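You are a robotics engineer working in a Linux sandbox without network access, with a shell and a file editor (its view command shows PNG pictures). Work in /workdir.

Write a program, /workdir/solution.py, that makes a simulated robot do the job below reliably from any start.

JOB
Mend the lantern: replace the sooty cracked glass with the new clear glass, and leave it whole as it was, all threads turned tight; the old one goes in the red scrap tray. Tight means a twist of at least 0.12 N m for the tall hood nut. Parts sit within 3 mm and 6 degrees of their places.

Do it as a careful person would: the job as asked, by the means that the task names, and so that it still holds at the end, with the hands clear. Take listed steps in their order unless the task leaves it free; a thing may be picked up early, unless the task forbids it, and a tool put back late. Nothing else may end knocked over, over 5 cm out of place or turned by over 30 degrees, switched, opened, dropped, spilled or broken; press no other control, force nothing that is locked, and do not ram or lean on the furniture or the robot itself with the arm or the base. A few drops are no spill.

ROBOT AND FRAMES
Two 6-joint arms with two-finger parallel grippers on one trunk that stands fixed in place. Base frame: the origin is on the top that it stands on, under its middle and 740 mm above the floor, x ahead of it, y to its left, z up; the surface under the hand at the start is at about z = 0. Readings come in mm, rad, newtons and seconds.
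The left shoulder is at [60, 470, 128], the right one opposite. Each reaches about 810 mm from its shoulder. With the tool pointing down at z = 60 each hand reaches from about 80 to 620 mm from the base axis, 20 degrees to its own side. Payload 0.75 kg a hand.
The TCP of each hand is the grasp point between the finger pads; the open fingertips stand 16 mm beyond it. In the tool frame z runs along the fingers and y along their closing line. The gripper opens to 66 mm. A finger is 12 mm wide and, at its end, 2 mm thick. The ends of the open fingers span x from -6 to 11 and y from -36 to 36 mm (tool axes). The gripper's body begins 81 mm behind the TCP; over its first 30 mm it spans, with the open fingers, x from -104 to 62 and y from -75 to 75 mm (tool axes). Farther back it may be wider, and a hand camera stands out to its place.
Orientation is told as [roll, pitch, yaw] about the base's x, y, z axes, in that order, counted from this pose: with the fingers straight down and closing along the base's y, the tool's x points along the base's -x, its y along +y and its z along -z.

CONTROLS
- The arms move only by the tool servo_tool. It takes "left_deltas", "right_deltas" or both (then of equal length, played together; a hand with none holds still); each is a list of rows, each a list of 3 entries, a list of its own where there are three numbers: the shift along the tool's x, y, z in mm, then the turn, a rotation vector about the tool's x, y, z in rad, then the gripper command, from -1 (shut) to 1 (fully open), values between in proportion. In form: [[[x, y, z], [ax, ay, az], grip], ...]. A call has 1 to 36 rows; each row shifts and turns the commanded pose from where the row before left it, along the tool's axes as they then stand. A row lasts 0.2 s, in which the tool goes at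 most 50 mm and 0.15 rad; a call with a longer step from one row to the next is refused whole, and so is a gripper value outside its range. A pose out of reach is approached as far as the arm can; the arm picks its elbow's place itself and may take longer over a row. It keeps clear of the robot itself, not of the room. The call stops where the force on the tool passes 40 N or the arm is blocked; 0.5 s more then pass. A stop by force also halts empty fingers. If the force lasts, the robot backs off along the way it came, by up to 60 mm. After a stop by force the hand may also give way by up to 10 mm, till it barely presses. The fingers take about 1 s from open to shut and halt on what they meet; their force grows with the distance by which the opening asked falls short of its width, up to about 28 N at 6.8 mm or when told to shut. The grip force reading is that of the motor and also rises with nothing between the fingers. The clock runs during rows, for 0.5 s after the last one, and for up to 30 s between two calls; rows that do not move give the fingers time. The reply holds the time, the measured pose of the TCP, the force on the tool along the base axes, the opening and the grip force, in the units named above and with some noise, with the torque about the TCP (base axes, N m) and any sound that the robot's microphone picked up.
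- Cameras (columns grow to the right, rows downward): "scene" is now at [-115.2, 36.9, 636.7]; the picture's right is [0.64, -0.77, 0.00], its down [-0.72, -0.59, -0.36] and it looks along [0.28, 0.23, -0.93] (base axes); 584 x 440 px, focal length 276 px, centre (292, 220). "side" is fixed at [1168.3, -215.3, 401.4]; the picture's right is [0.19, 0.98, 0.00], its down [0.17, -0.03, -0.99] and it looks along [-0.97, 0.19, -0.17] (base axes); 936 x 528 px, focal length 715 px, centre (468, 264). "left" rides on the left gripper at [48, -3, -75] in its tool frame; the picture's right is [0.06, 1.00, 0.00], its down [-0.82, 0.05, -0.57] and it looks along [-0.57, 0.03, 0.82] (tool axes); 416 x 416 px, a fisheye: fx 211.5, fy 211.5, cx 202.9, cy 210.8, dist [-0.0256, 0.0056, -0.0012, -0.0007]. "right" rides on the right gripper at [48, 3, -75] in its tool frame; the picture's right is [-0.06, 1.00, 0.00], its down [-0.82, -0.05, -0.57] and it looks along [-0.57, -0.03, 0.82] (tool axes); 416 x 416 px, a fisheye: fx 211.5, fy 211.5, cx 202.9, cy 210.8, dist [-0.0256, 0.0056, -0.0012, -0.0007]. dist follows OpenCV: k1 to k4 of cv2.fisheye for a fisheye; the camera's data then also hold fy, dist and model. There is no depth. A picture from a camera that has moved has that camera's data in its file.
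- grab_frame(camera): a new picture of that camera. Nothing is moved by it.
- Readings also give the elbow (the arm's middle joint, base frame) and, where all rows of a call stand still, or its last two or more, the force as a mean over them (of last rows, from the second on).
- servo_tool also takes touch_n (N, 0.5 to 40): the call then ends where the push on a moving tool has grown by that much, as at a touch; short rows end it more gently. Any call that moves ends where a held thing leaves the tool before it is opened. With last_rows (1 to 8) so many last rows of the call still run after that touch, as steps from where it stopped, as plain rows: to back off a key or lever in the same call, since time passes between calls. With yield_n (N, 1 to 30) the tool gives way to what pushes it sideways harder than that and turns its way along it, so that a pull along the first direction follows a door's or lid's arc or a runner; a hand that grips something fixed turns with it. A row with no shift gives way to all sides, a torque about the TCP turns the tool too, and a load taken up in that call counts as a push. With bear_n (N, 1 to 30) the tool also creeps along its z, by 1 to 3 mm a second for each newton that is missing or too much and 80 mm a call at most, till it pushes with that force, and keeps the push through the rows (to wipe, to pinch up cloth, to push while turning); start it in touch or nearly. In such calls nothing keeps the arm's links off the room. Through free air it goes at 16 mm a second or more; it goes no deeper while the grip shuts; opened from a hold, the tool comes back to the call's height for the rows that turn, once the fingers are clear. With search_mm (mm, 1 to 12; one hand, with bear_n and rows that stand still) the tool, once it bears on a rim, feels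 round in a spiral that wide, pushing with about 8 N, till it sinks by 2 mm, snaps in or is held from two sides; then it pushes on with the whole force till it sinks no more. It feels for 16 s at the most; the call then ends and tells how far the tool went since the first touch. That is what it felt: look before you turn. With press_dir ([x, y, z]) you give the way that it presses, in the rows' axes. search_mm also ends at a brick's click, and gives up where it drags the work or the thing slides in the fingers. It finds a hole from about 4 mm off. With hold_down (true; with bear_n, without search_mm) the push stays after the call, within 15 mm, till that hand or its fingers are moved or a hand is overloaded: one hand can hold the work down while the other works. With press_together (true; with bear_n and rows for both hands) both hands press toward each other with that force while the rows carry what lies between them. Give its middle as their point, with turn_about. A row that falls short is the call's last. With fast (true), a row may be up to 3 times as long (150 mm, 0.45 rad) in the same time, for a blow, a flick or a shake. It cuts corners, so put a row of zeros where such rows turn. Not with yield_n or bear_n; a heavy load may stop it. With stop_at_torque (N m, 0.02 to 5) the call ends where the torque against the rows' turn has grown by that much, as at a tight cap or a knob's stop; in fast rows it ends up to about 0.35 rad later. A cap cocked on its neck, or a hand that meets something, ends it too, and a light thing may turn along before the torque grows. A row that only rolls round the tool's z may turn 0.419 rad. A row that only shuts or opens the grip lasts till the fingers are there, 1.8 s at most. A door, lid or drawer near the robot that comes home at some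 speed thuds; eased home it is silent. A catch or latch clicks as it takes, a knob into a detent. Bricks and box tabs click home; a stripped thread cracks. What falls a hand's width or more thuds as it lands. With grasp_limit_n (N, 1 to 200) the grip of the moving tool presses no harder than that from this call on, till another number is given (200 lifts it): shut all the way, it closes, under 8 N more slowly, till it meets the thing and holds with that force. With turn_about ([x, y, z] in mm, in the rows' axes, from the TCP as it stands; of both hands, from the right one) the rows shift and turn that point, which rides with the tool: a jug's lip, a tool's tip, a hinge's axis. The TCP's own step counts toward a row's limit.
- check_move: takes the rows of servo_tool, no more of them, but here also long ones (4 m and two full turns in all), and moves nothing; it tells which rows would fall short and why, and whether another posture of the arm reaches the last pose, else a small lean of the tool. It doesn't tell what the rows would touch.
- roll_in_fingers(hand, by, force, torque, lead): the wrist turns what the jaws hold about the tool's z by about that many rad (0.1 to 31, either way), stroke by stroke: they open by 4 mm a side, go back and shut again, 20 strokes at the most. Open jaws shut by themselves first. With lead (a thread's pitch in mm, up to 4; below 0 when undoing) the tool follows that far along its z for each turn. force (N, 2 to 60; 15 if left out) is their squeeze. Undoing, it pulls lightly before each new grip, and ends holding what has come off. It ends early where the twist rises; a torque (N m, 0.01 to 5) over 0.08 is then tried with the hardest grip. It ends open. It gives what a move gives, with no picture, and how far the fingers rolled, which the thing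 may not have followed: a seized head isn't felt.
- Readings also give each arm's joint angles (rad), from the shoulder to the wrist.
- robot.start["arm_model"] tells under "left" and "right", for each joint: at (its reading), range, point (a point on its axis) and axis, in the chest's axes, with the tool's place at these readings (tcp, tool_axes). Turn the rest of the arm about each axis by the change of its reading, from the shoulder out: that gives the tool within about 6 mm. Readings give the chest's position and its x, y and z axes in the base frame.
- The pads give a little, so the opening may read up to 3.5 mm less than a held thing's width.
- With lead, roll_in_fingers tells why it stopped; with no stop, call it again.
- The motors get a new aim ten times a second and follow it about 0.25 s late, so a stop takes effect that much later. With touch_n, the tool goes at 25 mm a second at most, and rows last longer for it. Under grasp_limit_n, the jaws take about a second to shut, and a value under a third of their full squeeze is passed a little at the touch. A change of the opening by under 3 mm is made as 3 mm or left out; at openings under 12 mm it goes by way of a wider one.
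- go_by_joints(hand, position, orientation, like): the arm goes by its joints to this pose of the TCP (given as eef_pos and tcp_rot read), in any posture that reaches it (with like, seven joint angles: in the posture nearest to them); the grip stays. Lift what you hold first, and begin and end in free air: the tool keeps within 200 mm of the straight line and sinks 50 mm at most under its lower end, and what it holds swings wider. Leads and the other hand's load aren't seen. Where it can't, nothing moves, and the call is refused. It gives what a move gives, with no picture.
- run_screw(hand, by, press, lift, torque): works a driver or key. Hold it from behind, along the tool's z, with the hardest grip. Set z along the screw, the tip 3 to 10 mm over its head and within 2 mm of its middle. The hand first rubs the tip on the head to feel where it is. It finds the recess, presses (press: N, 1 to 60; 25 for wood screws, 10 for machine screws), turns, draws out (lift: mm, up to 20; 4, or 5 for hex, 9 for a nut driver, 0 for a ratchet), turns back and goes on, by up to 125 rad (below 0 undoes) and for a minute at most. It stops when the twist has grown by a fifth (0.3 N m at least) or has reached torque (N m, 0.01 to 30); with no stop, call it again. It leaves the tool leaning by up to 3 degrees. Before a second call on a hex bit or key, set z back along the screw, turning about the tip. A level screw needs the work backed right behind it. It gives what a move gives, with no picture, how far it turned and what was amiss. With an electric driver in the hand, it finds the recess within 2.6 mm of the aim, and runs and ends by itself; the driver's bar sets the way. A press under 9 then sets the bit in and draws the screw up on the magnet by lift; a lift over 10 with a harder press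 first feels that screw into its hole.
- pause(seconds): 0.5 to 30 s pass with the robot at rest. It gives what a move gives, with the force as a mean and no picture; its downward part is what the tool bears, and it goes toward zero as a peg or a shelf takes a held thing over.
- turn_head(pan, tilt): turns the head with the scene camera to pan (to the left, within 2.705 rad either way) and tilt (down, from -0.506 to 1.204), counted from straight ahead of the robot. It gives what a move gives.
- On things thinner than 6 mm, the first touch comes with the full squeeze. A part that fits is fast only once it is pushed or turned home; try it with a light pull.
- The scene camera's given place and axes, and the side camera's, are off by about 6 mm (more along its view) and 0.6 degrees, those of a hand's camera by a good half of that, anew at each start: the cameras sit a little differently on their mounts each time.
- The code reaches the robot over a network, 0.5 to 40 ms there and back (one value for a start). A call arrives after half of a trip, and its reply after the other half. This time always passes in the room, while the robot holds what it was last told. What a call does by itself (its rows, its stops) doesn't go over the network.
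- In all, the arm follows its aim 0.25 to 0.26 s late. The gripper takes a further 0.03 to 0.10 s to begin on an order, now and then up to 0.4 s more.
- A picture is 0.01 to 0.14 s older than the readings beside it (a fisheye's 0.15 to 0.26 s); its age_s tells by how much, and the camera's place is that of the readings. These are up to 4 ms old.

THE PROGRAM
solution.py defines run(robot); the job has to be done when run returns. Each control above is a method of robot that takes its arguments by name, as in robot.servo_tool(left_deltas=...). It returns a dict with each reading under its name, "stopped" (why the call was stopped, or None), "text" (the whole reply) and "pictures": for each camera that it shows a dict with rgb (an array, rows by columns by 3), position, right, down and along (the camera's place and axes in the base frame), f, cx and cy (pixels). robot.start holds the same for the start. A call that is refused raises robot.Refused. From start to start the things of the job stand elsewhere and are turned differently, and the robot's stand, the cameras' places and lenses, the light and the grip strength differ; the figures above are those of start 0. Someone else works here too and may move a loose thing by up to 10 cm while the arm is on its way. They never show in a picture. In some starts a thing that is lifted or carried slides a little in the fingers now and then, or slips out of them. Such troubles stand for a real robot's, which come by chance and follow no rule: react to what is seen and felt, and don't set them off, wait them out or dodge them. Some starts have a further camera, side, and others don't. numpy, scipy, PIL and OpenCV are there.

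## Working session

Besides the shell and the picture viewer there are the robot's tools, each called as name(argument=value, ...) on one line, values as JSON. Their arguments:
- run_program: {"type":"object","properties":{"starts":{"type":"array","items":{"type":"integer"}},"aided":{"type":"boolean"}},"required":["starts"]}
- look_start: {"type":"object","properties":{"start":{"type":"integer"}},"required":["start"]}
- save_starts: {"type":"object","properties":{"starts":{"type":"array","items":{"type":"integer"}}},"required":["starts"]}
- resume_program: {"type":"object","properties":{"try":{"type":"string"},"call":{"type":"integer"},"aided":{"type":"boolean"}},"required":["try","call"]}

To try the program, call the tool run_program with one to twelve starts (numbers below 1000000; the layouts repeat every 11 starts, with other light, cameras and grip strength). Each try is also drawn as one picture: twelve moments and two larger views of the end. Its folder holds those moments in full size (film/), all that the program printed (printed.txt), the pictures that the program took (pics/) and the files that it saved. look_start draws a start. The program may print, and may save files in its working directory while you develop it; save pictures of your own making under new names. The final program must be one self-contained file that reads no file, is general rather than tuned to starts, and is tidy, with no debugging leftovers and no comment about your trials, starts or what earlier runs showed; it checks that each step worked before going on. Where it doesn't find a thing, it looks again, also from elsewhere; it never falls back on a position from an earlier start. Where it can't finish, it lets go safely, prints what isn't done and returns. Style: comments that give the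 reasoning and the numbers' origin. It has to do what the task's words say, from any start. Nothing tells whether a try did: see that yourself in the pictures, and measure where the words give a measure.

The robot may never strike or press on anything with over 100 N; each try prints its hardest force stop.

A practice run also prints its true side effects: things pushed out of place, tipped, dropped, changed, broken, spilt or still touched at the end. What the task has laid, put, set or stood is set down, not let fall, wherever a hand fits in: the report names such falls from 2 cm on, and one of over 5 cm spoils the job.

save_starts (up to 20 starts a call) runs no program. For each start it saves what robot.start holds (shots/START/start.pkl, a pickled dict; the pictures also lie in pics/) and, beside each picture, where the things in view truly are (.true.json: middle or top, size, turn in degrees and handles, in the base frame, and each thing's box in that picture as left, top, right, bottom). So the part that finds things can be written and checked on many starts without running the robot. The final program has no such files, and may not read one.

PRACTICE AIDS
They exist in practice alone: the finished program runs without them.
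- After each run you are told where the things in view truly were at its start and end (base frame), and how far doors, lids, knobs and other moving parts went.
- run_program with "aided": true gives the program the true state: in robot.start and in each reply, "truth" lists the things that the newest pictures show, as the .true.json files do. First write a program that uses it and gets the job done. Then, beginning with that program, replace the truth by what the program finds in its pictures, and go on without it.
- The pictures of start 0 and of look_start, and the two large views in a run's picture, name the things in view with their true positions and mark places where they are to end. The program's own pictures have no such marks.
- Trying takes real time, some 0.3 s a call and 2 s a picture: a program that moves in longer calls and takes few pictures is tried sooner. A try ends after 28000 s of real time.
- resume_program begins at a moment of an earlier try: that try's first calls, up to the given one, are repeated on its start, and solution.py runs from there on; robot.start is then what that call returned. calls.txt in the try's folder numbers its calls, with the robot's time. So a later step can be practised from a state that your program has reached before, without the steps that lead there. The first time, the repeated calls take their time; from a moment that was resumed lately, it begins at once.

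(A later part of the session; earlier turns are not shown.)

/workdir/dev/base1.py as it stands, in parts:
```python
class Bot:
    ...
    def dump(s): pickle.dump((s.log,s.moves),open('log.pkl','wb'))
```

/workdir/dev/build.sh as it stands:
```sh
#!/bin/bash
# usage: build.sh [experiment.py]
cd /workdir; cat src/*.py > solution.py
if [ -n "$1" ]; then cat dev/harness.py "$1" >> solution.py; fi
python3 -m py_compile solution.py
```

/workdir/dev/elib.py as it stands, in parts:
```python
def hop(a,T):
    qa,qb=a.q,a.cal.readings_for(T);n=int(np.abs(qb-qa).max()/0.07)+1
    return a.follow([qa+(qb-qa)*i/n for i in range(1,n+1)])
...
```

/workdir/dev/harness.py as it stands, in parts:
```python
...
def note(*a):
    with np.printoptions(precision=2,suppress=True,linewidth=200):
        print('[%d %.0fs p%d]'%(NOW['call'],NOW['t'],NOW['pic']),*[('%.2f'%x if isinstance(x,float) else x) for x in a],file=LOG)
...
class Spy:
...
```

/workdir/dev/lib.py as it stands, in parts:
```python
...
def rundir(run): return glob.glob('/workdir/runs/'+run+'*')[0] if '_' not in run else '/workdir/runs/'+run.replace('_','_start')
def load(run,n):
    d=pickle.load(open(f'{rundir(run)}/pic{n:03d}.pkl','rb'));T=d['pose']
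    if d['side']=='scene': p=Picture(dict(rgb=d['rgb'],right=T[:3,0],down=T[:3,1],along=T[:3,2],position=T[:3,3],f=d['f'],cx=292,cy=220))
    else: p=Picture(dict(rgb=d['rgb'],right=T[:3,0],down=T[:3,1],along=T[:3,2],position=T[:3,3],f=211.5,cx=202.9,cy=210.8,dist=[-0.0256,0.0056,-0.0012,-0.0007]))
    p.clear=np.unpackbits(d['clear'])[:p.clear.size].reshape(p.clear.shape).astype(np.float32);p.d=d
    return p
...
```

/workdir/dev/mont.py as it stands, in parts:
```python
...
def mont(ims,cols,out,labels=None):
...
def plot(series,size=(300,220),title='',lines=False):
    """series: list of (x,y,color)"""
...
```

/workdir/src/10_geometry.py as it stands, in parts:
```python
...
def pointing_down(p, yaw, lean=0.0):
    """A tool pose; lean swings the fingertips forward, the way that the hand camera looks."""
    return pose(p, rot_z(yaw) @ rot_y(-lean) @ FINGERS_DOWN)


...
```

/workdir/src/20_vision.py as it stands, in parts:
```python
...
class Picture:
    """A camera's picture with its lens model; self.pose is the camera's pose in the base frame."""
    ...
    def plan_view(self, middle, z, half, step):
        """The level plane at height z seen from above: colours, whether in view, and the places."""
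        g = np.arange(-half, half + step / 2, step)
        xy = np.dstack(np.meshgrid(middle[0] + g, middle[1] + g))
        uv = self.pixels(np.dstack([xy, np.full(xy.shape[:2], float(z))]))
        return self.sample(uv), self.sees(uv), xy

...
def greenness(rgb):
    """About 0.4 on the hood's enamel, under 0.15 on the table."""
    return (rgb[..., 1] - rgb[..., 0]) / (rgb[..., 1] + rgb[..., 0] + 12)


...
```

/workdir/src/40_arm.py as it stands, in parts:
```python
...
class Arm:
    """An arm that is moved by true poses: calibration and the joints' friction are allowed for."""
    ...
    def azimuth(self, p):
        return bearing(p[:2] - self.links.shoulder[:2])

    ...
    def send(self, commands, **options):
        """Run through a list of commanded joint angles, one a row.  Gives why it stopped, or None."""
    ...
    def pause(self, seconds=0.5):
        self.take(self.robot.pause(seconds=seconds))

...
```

View /workdir/dev/m.png

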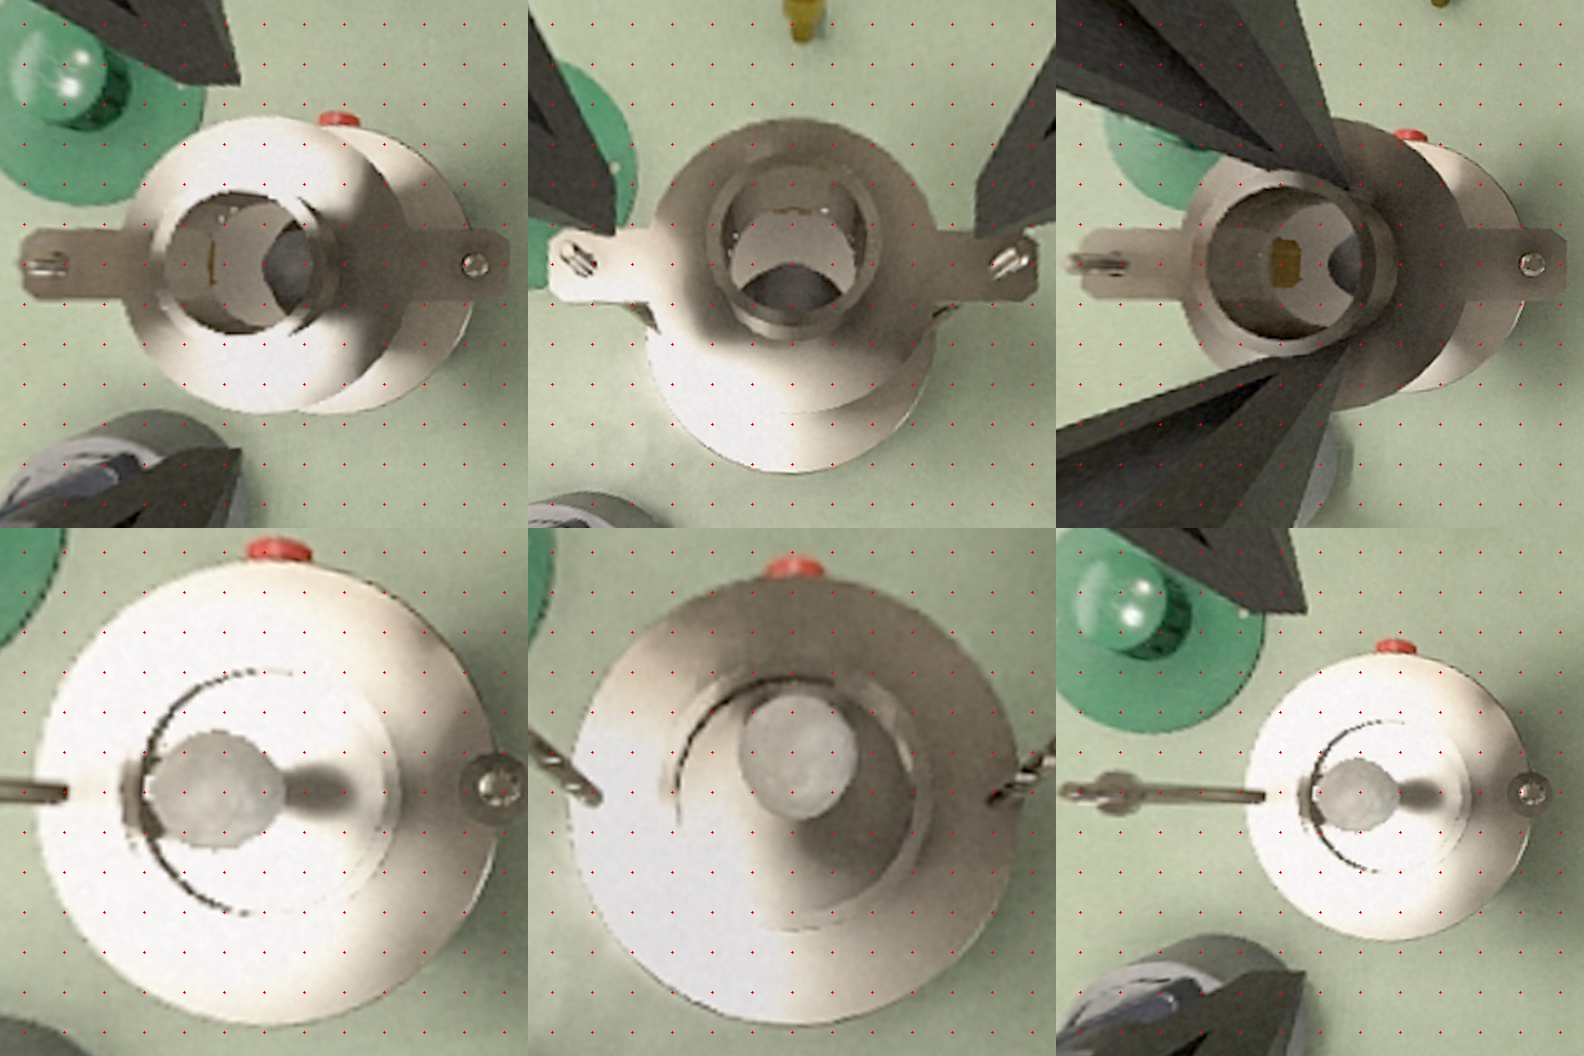

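```bash
cd /workdir; cat dev/e2.py | head -60; ls runs/004_start3; cat dev/lag.py
```

```text
def hop(a,T):
    qa,qb=a.q,a.cal.readings_for(T);n=int(np.abs(qb-qa).max()/0.07)+1
    return a.follow([qa+(qb-qa)*i/n for i in range(1,n+1)])
def sight(a,shape,search):
    pic=a.look();L=a.cal.mark('lantern')
    if search:
        sc,p=find_hood(pic,L[:2,3],60,np.arange(115,170,6.));yaw=find_nut_line(pic,p);yaw=yaw_of(L)+wrap(yaw-yaw_of(L),np.pi)
        G=upright(p,p[2]+LANTERN_Z-HOOD_Z,yaw)
    else: G=L
    f=Fit(pic,shape,inv(pic.pose)@G,[5,5,5,.06,.06,.06],(10,7,5,3,2,1.5))
    note('sight',f.support,f.seen,twist(inv(L)@pic.pose@f.pose)*[1,1,1,57,57,57])
    if f.support>0.6: a.cal.saw('lantern',a.q,f)
    return f
def calibrate(a,c,yaw):
    a.cal.add_mark('lantern',upright(c,LANTERN_Z,yaw),[6,6,.2,.05])
    az=a.azimuth(c);u=heading(az)
    hop(a,pointing_down([*(c-150*u),280],az))
    for w in (66,30,66): a.set_opening(w);note('fingers',a.look_at_fingers(),a.cal.values[6:9])
    for i,(r,z,dy,lean) in enumerate([(-30,260,0,0),(-120,230,0,0.3),(0,220,0,0),(0,220,1.3,0),(0,220,-1.3,0),(-60,260,0.6,0)]):
        hop(a,pointing_down([*(c+r*u),z],az+dy,lean));sight(a,whole_lantern(),i<2)
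    note('cal',np.degrees(a.cal.values[:6]),a.cal.values[6:9])

def relook(a,shape,guess=None):
    pic=a.look();L=a.cal.mark('lantern') if guess is None else guess
    f=Fit(pic,shape,inv(pic.pose)@L,[2,2,1,.01,.01,.03],(5,3,2,1.5))
    return pic,f,pic.pose@f.pose
def run(robot):
    robot=Spy(robot);NOW['truth']=robot.start['truth']
    hd=truth('green hood')[0];c=np.array(hd[0][:2]);a=Arm(robot,'left' if c[1]>0 else 'right')
    calibrate(a,c,np.radians(hd[1]))
    pickle.dump(a.cal.__dict__|{'links':None},open('cal.pkl','wb'))
    L=a.cal.mark('lantern');p=apply(L,[ROD_X,0,0]);az=a.azimuth(p);rise=0
    a.set_opening(32)
    S=2.7
    T=pointing_down([p[0],p[1],200],az);a.go(T);a.roll(S)
    T=pointing_down([p[0],p[1],176],az-S);a.go(T,8)
    nut=pose([ROD_X,0,NUT_Z-LANTERN_Z])
    for i in range(13):
        pic,f,L=relook(a,whole_lantern((-1,)),L)
        g=Fit(pic,nut_shape(),f.pose@moved(nut,[0,0,rise]),[.3,.3,1.5,.005,.005,.005],(3,2,1.5))
        N=pic.pose@g.pose;rise=(inv(f.pose)@g.pose)[2,3]-nut[2,3]
        p=apply(N,[0,0,30]);T=pointing_down(p+[0,0,4],az-S)
        m=a.settle(T,0.4,(0,0,8))
        note(i,'sup',f.support,g.support,'rise',rise,'N',N[:3,3],'miss',m,[t[0]+[t[1],t[2]] for t in truth('nut')],truth('tank')[0][:3])
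        a.set_opening(0,15 if i==0 else 10);status(a,'grip')
        if i==0:
            for k in range(6): a.roll(-0.05);status(a,'break')
            a.roll(-2*S+0.3)
        else: a.roll(-2*S)
        status(a,'turned');rise+=0.69
        a.set_opening(32);a.roll(2*S)
        if i>8: robot.grab_frame(camera='side')
calls.txt
film
film.png
log.pkl
pics
printed.txt
solution.py
__name__='x';exec(open('dev/cal1.py').read())
from mont import plot
ims=[];h='left'
for f in sorted(glob.glob('runs/004*/log.pkl')):
    _,mv=pickle.load(open(f,'rb'));n=len(mv)//2
    for m_ in (mv[:n],mv[n:]):
        qc=np.degrees([ik(h,m[1]) for m in m_]);qm=np.degrees([ik(h,read_pose(m[2],h)) for m in m_]);q0=qc[0]
        for j in range(6):
            ims.append(plot([((qc-q0)[:-8,j],(qc-qm)[:-8,j],(255,0,0)),((qc-q0)[-8:,j],(qc-qm)[-8:,j],(0,0,255))],(260,200),'j%d lag vs cmd'%j,True))
mont(ims,6,'dev/m.png')
```

```bash
cd /workdir; cat dev/elib.py > dev/e5.py; cat >> dev/e5.py <<'E'
def run(robot):
    robot=Spy(robot);a=Arm(robot,'left');out=[]
    hop(a,pointing_down([300,330,250],a.azimuth(np.array([300,330.]))))
    for j,st,n in [(0,.04,16),(1,.08,22),(2,.06,22),(3,.06,16),(4,.06,16)]:
        for s in [1]*n+[-1]*n+[1]*n:
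            q=a.command.copy();q[j]+=np.radians(st*s);a.send([q]);out.append((j,a.command.copy(),a.q.copy(),a.force,np.array(a.reply['left_joint angles'])))
    pickle.dump(out,open('steps.pkl','wb'))
E
dev/build.sh dev/e5.py
```

```text
(no output)
```

run_program(starts=[3,8], aided=true)

```text
start 3: the program ran to its end; ended at 201 s after 277 calls; force stops 0; side effects: none; picture: runs/010_start3/film.png
truly, at the start (base frame, mm): lantern tank middle [68.0, 150.0, 75.0], turned 117.0 degrees; new clear glass middle [-241.0, 177.0, 43.0], turned 59.0 degrees; green hood middle [66.0, 149.0, 154.0], turned 117.0 degrees; tall hood nut middle [90.0, 103.0, 157.0], turned 117.0 degrees; tall hood nut middle [42.0, 195.0, 157.0], turned 117.0 degrees; sooty cracked glass middle [66.0, 149.0, 101.0], turned 117.0 degrees; scrap top [239.0, -240.0, 4.0], turned 116.0 degrees; red scrap tray middle [239.0, -240.0, 13.0], turned 116.0 degrees
truly, at the end (base frame, mm): lantern tank middle [68.0, 150.0, 75.0], turned 117.0 degrees; new clear glass middle [-241.0, 177.0, 43.0], turned 59.0 degrees; green hood middle [66.0, 149.0, 154.0], turned 117.0 degrees; tall hood nut middle [90.0, 103.0, 157.0], turned 117.0 degrees; tall hood nut middle [42.0, 195.0, 157.0], turned 117.0 degrees; sooty cracked glass middle [66.0, 149.0, 101.0], turned 117.0 degrees; scrap top [239.0, -240.0, 4.0], turned 116.0 degrees; red scrap tray middle [239.0, -240.0, 13.0], turned 116.0 degrees

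start 8: the program ran to its end; ended at 206 s after 277 calls; force stops 0; side effects: none; picture: runs/010_start8/film.png
truly, at the start (base frame, mm): lantern tank middle [101.0, 112.0, 75.0], turned 106.0 degrees; new clear glass middle [-298.0, 242.0, 43.0], turned 38.0 degrees; green hood middle [100.0, 111.0, 154.0], turned 106.0 degrees; tall hood nut middle [114.0, 61.0, 157.0], turned 106.0 degrees; tall hood nut middle [85.0, 161.0, 157.0], turned 106.0 degrees; sooty cracked glass middle [100.0, 111.0, 101.0], turned 106.0 degrees; scrap top [164.0, -173.0, 4.0], turned 148.0 degrees
truly, at the end (base frame, mm): lantern tank middle [101.0, 112.0, 75.0], turned 106.0 degrees; new clear glass middle [-298.0, 242.0, 43.0], turned 38.0 degrees; green hood middle [100.0, 111.0, 154.0], turned 106.0 degrees; tall hood nut middle [114.0, 61.0, 157.0], turned 106.0 degrees; tall hood nut middle [85.0, 161.0, 157.0], turned 106.0 degrees; sooty cracked glass middle [100.0, 111.0, 101.0], turned 106.0 degrees; scrap top [164.0, -173.0, 4.0], turned 148.0 degrees
```

```bash
cd /workdir/dev; cat > t2.py <<'E'
from lib import *
ims=[]
for r in ('010_3','010_8'):
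    o=pickle.load(open(rundir(r)+'/steps.pkl','rb'))
    for j in range(5):
        c=np.degrees([x[1][j] for x in o if x[0]==j]);m=np.degrees([x[2][j] for x in o if x[0]==j])
        ims.append(plot([(c-c[0],m-c[0],(255,0,0))],(320,300),'j%d read vs cmd'%j,True))
    for j in range(5):
        c=np.degrees([x[1][j] for x in o if x[0]==j]);m=np.degrees([x[2] for x in o if x[0]==j]);m-=m[0]
        ims.append(plot([(np.arange(len(c)),m[:,k],col) for k,col in enumerate([(255,0,0),(0,160,0),(0,0,255),(200,160,0),(200,0,200),(0,180,180)])],(320,300),'j%d all vs step'%j,True))
mont(ims,5,'m.png')
E
python3 t2.py
```

```text
(no output)
```

View /workdir/dev/m.png

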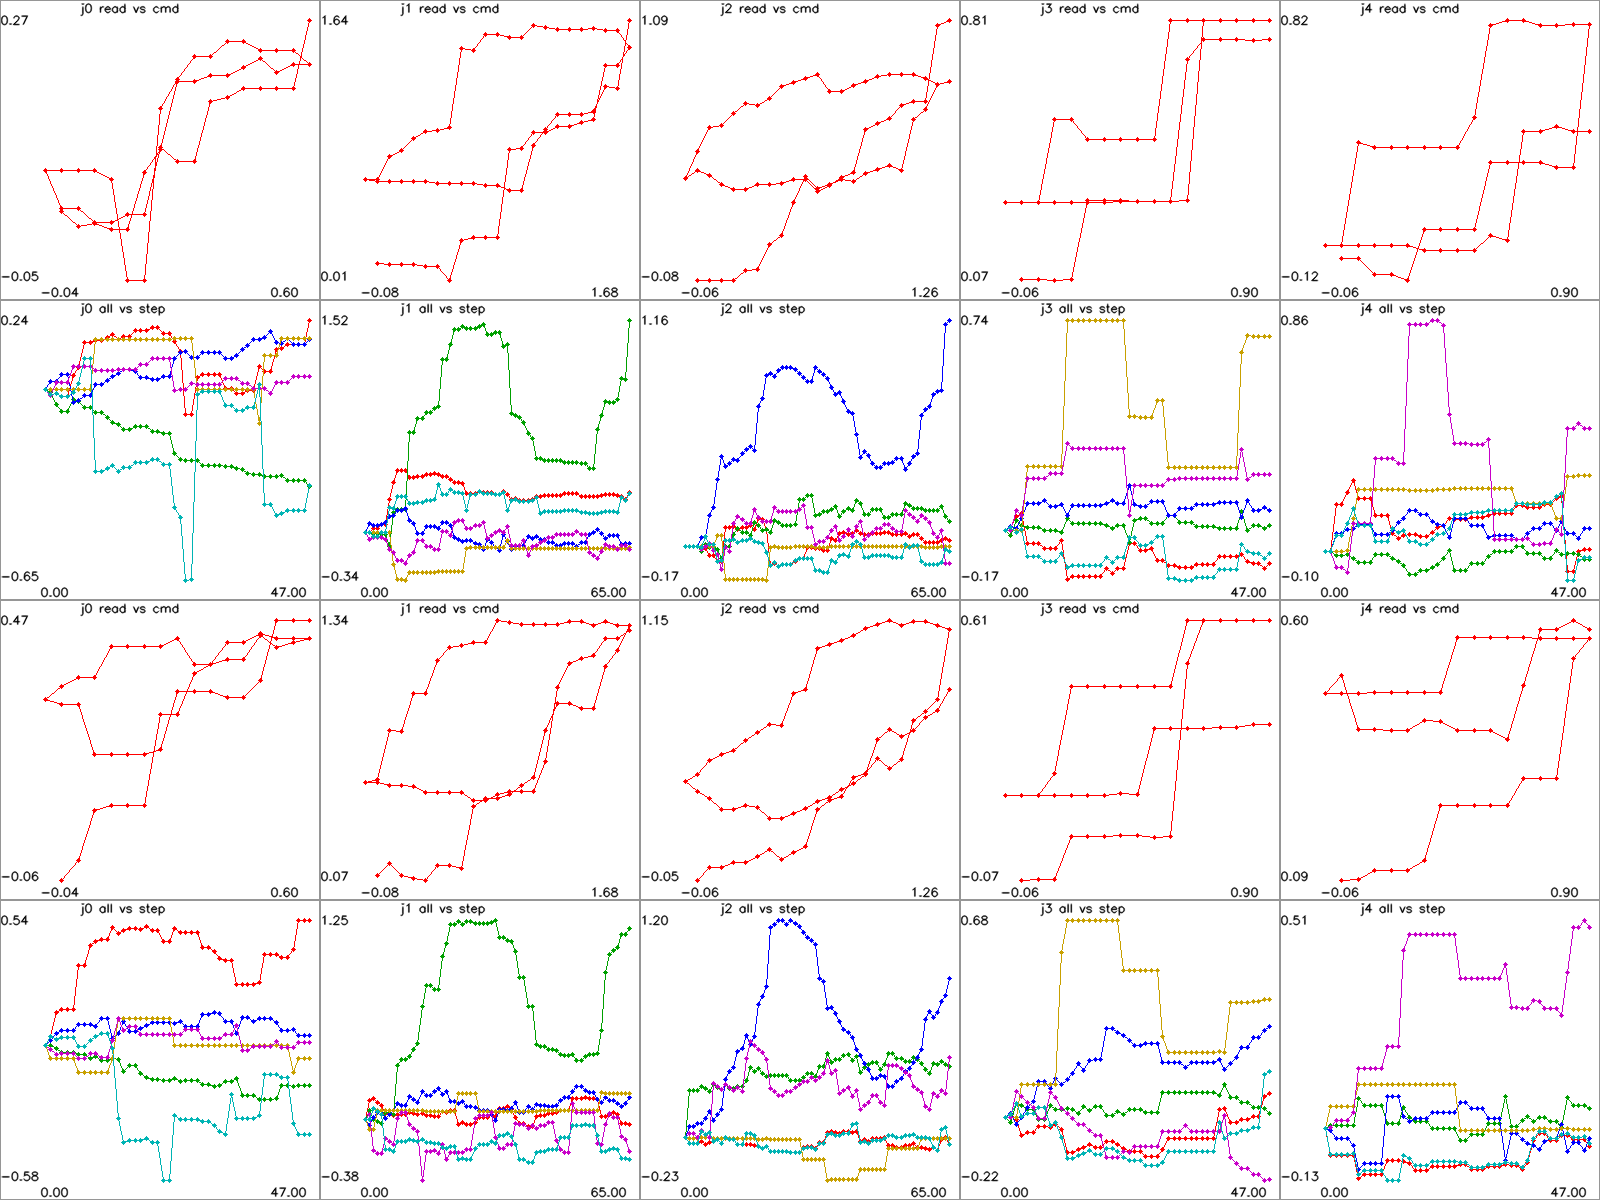

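```bash
cd /workdir/dev; cat > t3.py <<'E'
from lib import *
for s in range(20):
    d=pickle.load(open(f'/workdir/shots/{s}/start.pkl','rb'))
    print(s,*[np.round(d[k+'_eef_pos']) for k in('left','right')],*[np.array(d[k+'_tcp_rot']) for k in('left','right')],d['head pan, tilt'],round(d['pictures']['scene']['f']),d['left_gripper_width'],'side' in d['pictures'])
ims=[d['pictures']['scene']['rgb'] for d in [pickle.load(open(f'/workdir/shots/{s}/start.pkl','rb')) for s in range(12)]]
mont([cv2.resize(i,None,fx=.68,fy=.68,interpolation=cv2.INTER_AREA) for i in ims],4,'m.png',list(range(12)))
E
python3 t3.py
```

```text
0 [368. 436. 298.] [ 301. -470.  325.] [ 0.    0.01 -0.  ] [-0.    0.01  0.  ] [0.689, 1.201] 276 66.0 True
1 [284.  49. 299.] [ 298. -294.  322.] [ 0.01  0.   -0.01] [-0.01  0.01  0.  ] [-0.077, 1.194] 303 66.0 True
2 [332. 476. 298.] [ 301. -470.  325.] [0.   0.01 0.  ] [ 0.    0.01 -0.  ] [0.318, 1.201] 228 65.9 True
3 [268. 322. 362.] [ 301. -470.  326.] [ 0.01  0.01 -0.  ] [0.   0.01 0.  ] [0.309, 1.201] 256 65.9 True
4 [396. 470. 292.] [ 385. -433.  298.] [ 0.    0.01 -0.  ] [0.   0.01 0.  ] [0.099, 1.201] 253 66.0 True
5 [397. 471. 292.] [ 349. -429.  298.] [-0.    0.01  0.  ] [-0.01  0.01 -0.  ] [-0.037, 1.201] 256 65.9 True
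6 [301. 470. 325.] [ 301. -470.  325.] [0.   0.01 0.  ] [-0.    0.01  0.  ] [0.044, 1.201] 239 65.9 True
7 [279. 436. 341.] [ 301. -469.  325.] [0.   0.01 0.  ] [0.   0.01 0.  ] [0.838, 1.201] 276 66.0 True
8 [322. 318. 297.] [ 301. -470.  325.] [ 0.01  0.01 -0.  ] [ 0.    0.01 -0.  ] [0.75, 1.201] 251 66.0 True
9 [303. 183. 297.] [272. -97. 296.] [ 0.01  0.01 -0.  ] [-0.01  0.01  0.01] [0.356, 1.201] 261 65.9 True
10 [301. 470. 325.] [ 302. -327.  328.] [-0.    0.01 -0.  ] [-0.01  0.01  0.  ] [0.264, 1.201] 279 66.0 True
11 [279. 385. 299.] [ 300. -470.  325.] [ 0.    0.01 -0.  ] [-0.    0.01  0.  ] [0.483, 1.201] 284 66.0 True
12 [397. 471. 292.] [ 306. -286.  298.] [0.   0.02 0.  ] [-0.01  0.01  0.  ] [0.129, 1.201] 234 66.0 True
13 [373. 400. 298.] [ 301. -470.  325.] [0.01 0.01 0.  ] [ 0.    0.01 -0.  ] [0.461, 1.201] 248 66.0 True
14 [262. 327. 366.] [ 301. -470.  325.] [ 0.01  0.01 -0.  ] [0.   0.01 0.  ] [0.382, 1.201] 272 66.0 True
15 [396. 470. 292.] [ 337. -413.  298.] [ 0.    0.01 -0.  ] [ 0.    0.01 -0.  ] [0.052, 1.194] 302 66.0 True
16 [301. 471. 325.] [ 352. -436.  326.] [-0.    0.01  0.  ] [-0.    0.01 -0.  ] [-0.29, 1.131] 250 65.9 True
17 [301. 470. 325.] [ 301. -470.  325.] [0.   0.01 0.  ] [-0.    0.01  0.  ] [0.035, 1.201] 251 66.1 True
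18 [351. 435. 332.] [ 301. -470.  325.] [0.   0.01 0.  ] [0.   0.01 0.  ] [0.693, 1.201] 221 66.0 True
19 [262. 359. 354.] [ 301. -470.  325.] [0.01 0.01 0.  ] [ 0.    0.01 -0.  ] [0.597, 1.201] 235 65.9 True
```

View /workdir/dev/m.png

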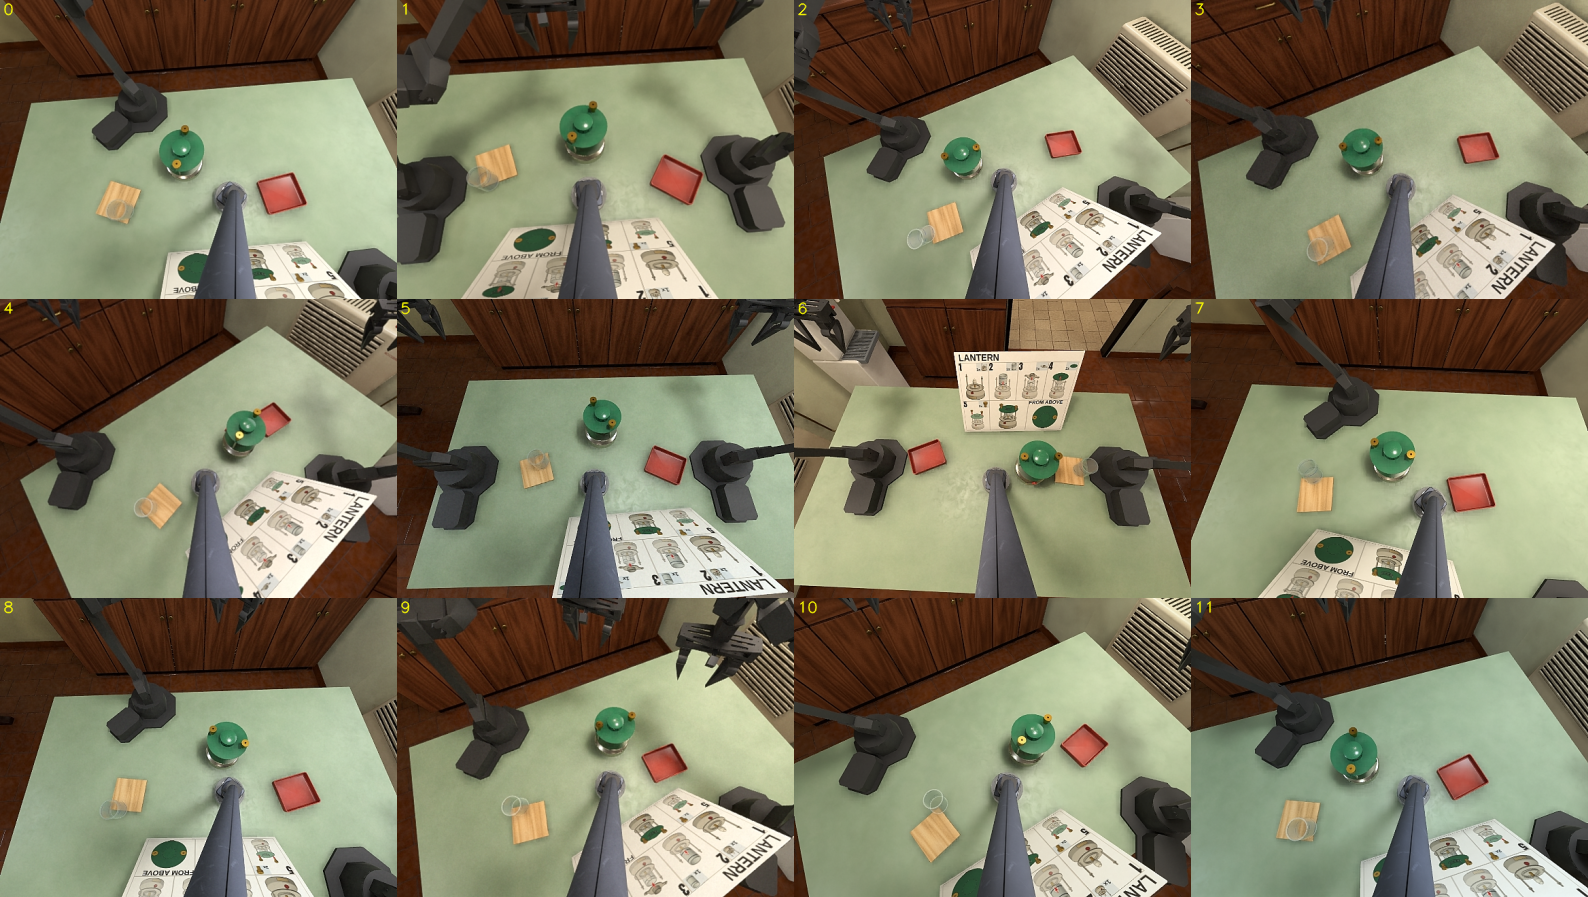

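```bash
cd /workdir; cat dev/elib.py > dev/e6.py; cat >> dev/e6.py <<'E'
def run(robot):
    robot=Spy(robot);out=[]
    for s,y in(('left',470),('right',-470)):
        a=Arm(robot,s);hop(a,pointing_down([300,y,330],0))
    for pan in (0,1.3,2.6,-1.3,-2.6):
        r=robot.turn_head(pan=pan,tilt=1.2);note(list(r.get('pictures',{})),r['time_s']);robot.pause(seconds=.5)
        r=robot.grab_frame(camera='scene');out.append((r['pictures']['scene'],r['truth']))
    pickle.dump(out,open('survey.pkl','wb'))
E
dev/build.sh dev/e6.py
```

```text
(no output)
```

run_program(starts=[22,23,24,25,26,27,28,29,30,31,32], aided=true)

```text
start 22: the program ran to its end; ended at 19 s after 17 calls; force stops 0; side effects: none; picture: runs/011_start22/film.png
truly, at the start (base frame, mm): lantern tank middle [-1.0, 193.0, 75.0], turned -151.0 degrees; new clear glass middle [-242.0, 236.0, 43.0], turned 133.0 degrees; green hood middle [-1.0, 192.0, 154.0], turned -151.0 degrees; tall hood nut middle [45.0, 217.0, 157.0], turned -151.0 degrees; tall hood nut middle [-46.0, 167.0, 157.0], turned -151.0 degrees; sooty cracked glass middle [-1.0, 192.0, 101.0], turned -151.0 degrees; scrap top [121.0, -120.0, 4.0], turned 143.0 degrees
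truly, at the end (base frame, mm): lantern tank middle [-1.0, 193.0, 75.0], turned -151.0 degrees; new clear glass middle [-242.0, 236.0, 43.0], turned 133.0 degrees; green hood middle [-1.0, 192.0, 154.0], turned -151.0 degrees; tall hood nut middle [45.0, 217.0, 157.0], turned -151.0 degrees; tall hood nut middle [-46.0, 167.0, 157.0], turned -151.0 degrees; sooty cracked glass middle [-1.0, 192.0, 101.0], turned -151.0 degrees; scrap top [121.0, -120.0, 4.0], turned 143.0 degrees

start 23: the program ran to its end; ended at 20 s after 17 calls; force stops 0; side effects: none; picture: runs/011_start23/film.png
truly, at the start (base frame, mm): lantern tank middle [166.0, 2.0, 75.0], turned 146.0 degrees; new clear glass middle [67.0, 299.0, 43.0], turned -156.0 degrees; green hood middle [165.0, 1.0, 154.0], turned 146.0 degrees; tall hood nut middle [208.0, -28.0, 157.0], turned 146.0 degrees; tall hood nut middle [122.0, 30.0, 157.0], turned 146.0 degrees; sooty cracked glass middle [165.0, 1.0, 101.0], turned 146.0 degrees; scrap top [29.0, -267.0, 4.0], turned 56.0 degrees; red scrap tray middle [29.0, -267.0, 13.0], turned 56.0 degrees; spare glass board middle [120.0, 285.0, 4.0], turned 107.0 degrees
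truly, at the end (base frame, mm): lantern tank middle [166.0, 2.0, 75.0], turned 146.0 degrees; new clear glass middle [67.0, 299.0, 43.0], turned -156.0 degrees; green hood middle [165.0, 1.0, 154.0], turned 146.0 degrees; tall hood nut middle [208.0, -28.0, 157.0], turned 146.0 degrees; tall hood nut middle [122.0, 30.0, 157.0], turned 146.0 degrees; sooty cracked glass middle [165.0, 1.0, 101.0], turned 146.0 degrees; scrap top [29.0, -267.0, 4.0], turned 56.0 degrees; spare glass board middle [120.0, 285.0, 4.0], turned 107.0 degrees

start 24: the program ran to its end; ended at 19 s after 17 calls; force stops 0; side effects: none; picture: runs/011_start24/film.png
truly, at the start (base frame, mm): lantern tank middle [26.0, 162.0, 75.0], turned 124.0 degrees; new clear glass middle [-261.0, 214.0, 40.0], turned 48.0 degrees; green hood middle [25.0, 162.0, 154.0], turned 124.0 degrees; tall hood nut middle [54.0, 119.0, 157.0], turned 124.0 degrees; tall hood nut middle [-4.0, 205.0, 157.0], turned 124.0 degrees; sooty cracked glass middle [25.0, 162.0, 101.0], turned 124.0 degrees; scrap top [236.0, -201.0, 4.0], turned 117.0 degrees; red scrap tray middle [236.0, -201.0, 13.0], turned 117.0 degrees
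truly, at the end (base frame, mm): lantern tank middle [26.0, 162.0, 75.0], turned 124.0 degrees; new clear glass middle [-261.0, 214.0, 40.0], turned 48.0 degrees; green hood middle [25.0, 162.0, 154.0], turned 124.0 degrees; tall hood nut middle [54.0, 119.0, 157.0], turned 124.0 degrees; tall hood nut middle [-4.0, 205.0, 157.0], turned 124.0 degrees; sooty cracked glass middle [25.0, 162.0, 101.0], turned 124.0 degrees; scrap top [236.0, -201.0, 4.0], turned 117.0 degrees; red scrap tray middle [236.0, -201.0, 13.0], turned 117.0 degrees

start 25: the program ran to its end; ended at 18 s after 17 calls; force stops 0; side effects: none; picture: runs/011_start25/film.png
truly, at the start (base frame, mm): lantern tank middle [68.0, 150.0, 75.0], turned 117.0 degrees; new clear glass middle [-241.0, 177.0, 43.0], turned 59.0 degrees; green hood middle [66.0, 149.0, 154.0], turned 117.0 degrees; tall hood nut middle [90.0, 103.0, 157.0], turned 117.0 degrees; tall hood nut middle [42.0, 195.0, 157.0], turned 117.0 degrees; sooty cracked glass middle [66.0, 149.0, 101.0], turned 117.0 degrees; scrap top [239.0, -240.0, 4.0], turned 116.0 degrees; red scrap tray middle [239.0, -240.0, 13.0], turned 116.0 degrees
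truly, at the end (base frame, mm): lantern tank middle [68.0, 150.0, 75.0], turned 117.0 degrees; new clear glass middle [-241.0, 177.0, 43.0], turned 59.0 degrees; green hood middle [66.0, 149.0, 154.0], turned 117.0 degrees; tall hood nut middle [90.0, 103.0, 157.0], turned 117.0 degrees; tall hood nut middle [42.0, 195.0, 157.0], turned 117.0 degrees; sooty cracked glass middle [66.0, 149.0, 101.0], turned 117.0 degrees; scrap top [239.0, -240.0, 4.0], turned 116.0 degrees; red scrap tray middle [239.0, -240.0, 13.0], turned 116.0 degrees

start 26: the program ran to its end; ended at 19 s after 17 calls; force stops 0; side effects: none; picture: runs/011_start26/film.png
truly, at the start (base frame, mm): lantern tank middle [176.0, -112.0, 75.0], turned 148.0 degrees; new clear glass middle [-102.0, 187.0, 43.0], turned 166.0 degrees; green hood middle [175.0, -113.0, 154.0], turned 148.0 degrees; tall hood nut middle [219.0, -140.0, 157.0], turned 148.0 degrees; tall hood nut middle [131.0, -86.0, 157.0], turned 148.0 degrees; sooty cracked glass middle [175.0, -113.0, 101.0], turned 148.0 degrees; scrap top [294.0, -244.0, 4.0], turned 130.0 degrees; red scrap tray middle [294.0, -244.0, 13.0], turned 130.0 degrees
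truly, at the end (base frame, mm): lantern tank middle [176.0, -112.0, 75.0], turned 148.0 degrees; new clear glass middle [-102.0, 187.0, 43.0], turned 166.0 degrees; green hood middle [175.0, -113.0, 154.0], turned 148.0 degrees; tall hood nut middle [219.0, -140.0, 157.0], turned 148.0 degrees; tall hood nut middle [131.0, -86.0, 157.0], turned 148.0 degrees; sooty cracked glass middle [175.0, -113.0, 101.0], turned 148.0 degrees; scrap top [294.0, -244.0, 4.0], turned 130.0 degrees; red scrap tray middle [294.0, -244.0, 13.0], turned 130.0 degrees

start 27: the program ran to its end; ended at 19 s after 17 calls; force stops 0; side effects: none; picture: runs/011_start27/film.png
truly, at the start (base frame, mm): lantern tank middle [206.0, -32.0, 75.0], turned 33.0 degrees; new clear glass middle [89.0, 200.0, 43.0], turned 124.0 degrees; green hood middle [205.0, -30.0, 154.0], turned 33.0 degrees; tall hood nut middle [162.0, -59.0, 157.0], turned 33.0 degrees; tall hood nut middle [249.0, -2.0, 157.0], turned 33.0 degrees; sooty cracked glass middle [205.0, -30.0, 101.0], turned 33.0 degrees; scrap top [66.0, -264.0, 4.0], turned 63.0 degrees; red scrap tray middle [66.0, -264.0, 13.0], turned 63.0 degrees
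truly, at the end (base frame, mm): lantern tank middle [206.0, -32.0, 75.0], turned 33.0 degrees; new clear glass middle [89.0, 200.0, 43.0], turned 124.0 degrees; green hood middle [205.0, -30.0, 154.0], turned 33.0 degrees; tall hood nut middle [162.0, -59.0, 157.0], turned 33.0 degrees; tall hood nut middle [249.0, -2.0, 157.0], turned 33.0 degrees; sooty cracked glass middle [205.0, -30.0, 101.0], turned 33.0 degrees; scrap top [66.0, -264.0, 4.0], turned 63.0 degrees; red scrap tray middle [66.0, -264.0, 13.0], turned 63.0 degrees

start 28: the program ran to its end; ended at 17 s after 17 calls; force stops 0; side effects: none; picture: runs/011_start28/film.png
truly, at the start (base frame, mm): lantern tank middle [55.0, -135.0, 75.0], turned -87.0 degrees; new clear glass middle [58.0, -331.0, 43.0], turned 44.0 degrees; green hood middle [56.0, -135.0, 154.0], turned -87.0 degrees; tall hood nut middle [53.0, -83.0, 157.0], turned -87.0 degrees; tall hood nut middle [59.0, -187.0, 157.0], turned -87.0 degrees; sooty cracked glass middle [56.0, -135.0, 101.0], turned -87.0 degrees; scrap top [90.0, 280.0, 4.0], turned -65.0 degrees; red scrap tray middle [90.0, 280.0, 13.0], turned -65.0 degrees; spare glass board middle [57.0, -289.0, 4.0], turned -95.0 degrees
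truly, at the end (base frame, mm): lantern tank middle [55.0, -135.0, 75.0], turned -87.0 degrees; new clear glass middle [58.0, -331.0, 43.0], turned 44.0 degrees; green hood middle [56.0, -135.0, 154.0], turned -87.0 degrees; tall hood nut middle [53.0, -83.0, 157.0], turned -87.0 degrees; tall hood nut middle [59.0, -187.0, 157.0], turned -87.0 degrees; sooty cracked glass middle [56.0, -135.0, 101.0], turned -87.0 degrees; scrap top [90.0, 280.0, 4.0], turned -65.0 degrees; red scrap tray middle [90.0, 280.0, 13.0], turned -65.0 degrees; spare glass board middle [57.0, -289.0, 4.0], turned -95.0 degrees

start 29: the program ran to its end; ended at 18 s after 17 calls; force stops 0; side effects: none; picture: runs/011_start29/film.png
truly, at the start (base frame, mm): lantern tank middle [4.0, 176.0, 75.0], turned 118.0 degrees; new clear glass middle [-217.0, 329.0, 41.0], turned 81.0 degrees; green hood middle [2.0, 175.0, 154.0], turned 118.0 degrees; tall hood nut middle [26.0, 129.0, 157.0], turned 118.0 degrees; tall hood nut middle [-22.0, 221.0, 157.0], turned 118.0 degrees; sooty cracked glass middle [2.0, 175.0, 101.0], turned 118.0 degrees; scrap top [128.0, -66.0, 4.0], turned 146.0 degrees
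truly, at the end (base frame, mm): lantern tank middle [4.0, 176.0, 75.0], turned 118.0 degrees; new clear glass middle [-217.0, 329.0, 41.0], turned 81.0 degrees; green hood middle [2.0, 175.0, 154.0], turned 118.0 degrees; tall hood nut middle [26.0, 129.0, 157.0], turned 118.0 degrees; tall hood nut middle [-22.0, 221.0, 157.0], turned 118.0 degrees; sooty cracked glass middle [2.0, 175.0, 101.0], turned 118.0 degrees; scrap top [128.0, -66.0, 4.0], turned 146.0 degrees

start 30: the program ran to its end; ended at 18 s after 17 calls; force stops 0; side effects: none; picture: runs/011_start30/film.png
truly, at the start (base frame, mm): lantern tank middle [101.0, 112.0, 75.0], turned 106.0 degrees; new clear glass middle [-298.0, 242.0, 43.0], turned 38.0 degrees; green hood middle [100.0, 111.0, 154.0], turned 106.0 degrees; tall hood nut middle [114.0, 61.0, 157.0], turned 106.0 degrees; tall hood nut middle [85.0, 161.0, 157.0], turned 106.0 degrees; sooty cracked glass middle [100.0, 111.0, 101.0], turned 106.0 degrees; scrap top [164.0, -173.0, 4.0], turned 148.0 degrees
truly, at the end (base frame, mm): lantern tank middle [101.0, 112.0, 75.0], turned 106.0 degrees; new clear glass middle [-298.0, 242.0, 43.0], turned 38.0 degrees; green hood middle [100.0, 111.0, 154.0], turned 106.0 degrees; tall hood nut middle [114.0, 61.0, 157.0], turned 106.0 degrees; tall hood nut middle [85.0, 161.0, 157.0], turned 106.0 degrees; sooty cracked glass middle [100.0, 111.0, 101.0], turned 106.0 degrees; scrap top [164.0, -173.0, 4.0], turned 148.0 degrees

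start 31: the program ran to its end; ended at 23 s after 17 calls; force stops 0; side effects: none; picture: runs/011_start31/film.png
truly, at the start (base frame, mm): lantern tank middle [167.0, 51.0, 75.0], turned 129.0 degrees; new clear glass middle [-167.0, 258.0, 43.0], turned 169.0 degrees; green hood middle [166.0, 50.0, 154.0], turned 129.0 degrees; tall hood nut middle [199.0, 10.0, 157.0], turned 129.0 degrees; tall hood nut middle [134.0, 91.0, 157.0], turned 129.0 degrees; sooty cracked glass middle [166.0, 50.0, 101.0], turned 129.0 degrees; scrap top [150.0, -157.0, 4.0], turned 132.0 degrees; red scrap tray middle [150.0, -157.0, 13.0], turned 132.0 degrees
truly, at the end (base frame, mm): lantern tank middle [167.0, 51.0, 75.0], turned 129.0 degrees; new clear glass middle [-167.0, 258.0, 43.0], turned 169.0 degrees; green hood middle [166.0, 50.0, 154.0], turned 129.0 degrees; tall hood nut middle [199.0, 10.0, 157.0], turned 129.0 degrees; tall hood nut middle [134.0, 91.0, 157.0], turned 129.0 degrees; sooty cracked glass middle [166.0, 50.0, 101.0], turned 129.0 degrees; scrap top [150.0, -157.0, 4.0], turned 132.0 degrees

start 32: the program ran to its end; ended at 19 s after 17 calls; force stops 0; side effects: none; picture: runs/011_start32/film.png
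truly, at the start (base frame, mm): lantern tank middle [157.0, -32.0, 75.0], turned 147.0 degrees; new clear glass middle [-98.0, 200.0, 39.0], turned 152.0 degrees; green hood middle [156.0, -33.0, 154.0], turned 147.0 degrees; tall hood nut middle [200.0, -62.0, 157.0], turned 147.0 degrees; tall hood nut middle [112.0, -5.0, 157.0], turned 147.0 degrees; sooty cracked glass middle [156.0, -33.0, 101.0], turned 147.0 degrees; scrap top [224.0, -230.0, 4.0], turned 145.0 degrees; red scrap tray middle [224.0, -230.0, 13.0], turned 145.0 degrees
truly, at the end (base frame, mm): lantern tank middle [157.0, -32.0, 75.0], turned 147.0 degrees; new clear glass middle [-98.0, 200.0, 39.0], turned 152.0 degrees; green hood middle [156.0, -33.0, 154.0], turned 147.0 degrees; tall hood nut middle [200.0, -62.0, 157.0], turned 147.0 degrees; tall hood nut middle [112.0, -5.0, 157.0], turned 147.0 degrees; sooty cracked glass middle [156.0, -33.0, 101.0], turned 147.0 degrees; scrap top [224.0, -230.0, 4.0], turned 145.0 degrees; red scrap tray middle [224.0, -230.0, 13.0], turned 145.0 degrees
```

```bash
cd /workdir/dev; cat > t4.py <<'E'
from lib import *
def survey(s):
    o=pickle.load(open(f'/workdir/runs/011_start{s}/survey.pkl','rb'));T={}
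    for _,t in o: T.update({x['name']:x for x in t})
    return [Picture(p) for p,_ in o],T
if __name__=='__main__':
  ims=[]
  for s in range(22,33):
    ps,T=survey(s);print(s,[(T[n]['centre'][:2],T[n]['yaw'],T[n]['size'] if 'leaf' in n else T[n]['tilt']) for n in('lantern leaflet','spare glass board','new clear glass') if n in T])
    best=None
    for p in ps:
        rgb,seen,xy=p.plan_view((0,0),0,700,3.5);sc=np.where(seen,rgb[...,1]-(rgb[...,0]+rgb[...,2])/2-2*np.maximum(0,greenness(rgb)-.2)*100,-999)
        if best is None: best,out=sc,rgb
        else: out=np.where((sc>best)[...,None],rgb,out);best=np.maximum(sc,best)
    ims.append(np.ascontiguousarray(out.transpose(1,0,2)[::-1,::-1]).astype(np.uint8))
  mont(ims,4,'m.png',list(range(22,33)))
E
python3 t4.py; head -3 ../runs/011_start22/log.txt
```

```text
22 [([-242.0, 236.0], 133.0, 0)]
23 [([120.0, 285.0], 107.0, 0), ([67.0, 299.0], -156.0, 0)]
24 [([-261.0, 214.0], 48.0, 11)]
25 [([-241.0, 177.0], 59.0, 0)]
26 [([-102.0, 187.0], 166.0, 0)]
27 [([89.0, 200.0], 124.0, 0)]
28 [([57.0, -289.0], -95.0, 0), ([58.0, -331.0], 44.0, 0)]
29 [([-217.0, 329.0], 81.0, 14)]
30 [([-298.0, 242.0], 38.0, 0)]
31 [([-167.0, 258.0], 169.0, 0)]
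32 [([-98.0, 200.0], 152.0, 9)]
[3 5s p0] [] 4.90
[5 8s p0] [] 7.80
[7 11s p0] [] 10.80
```

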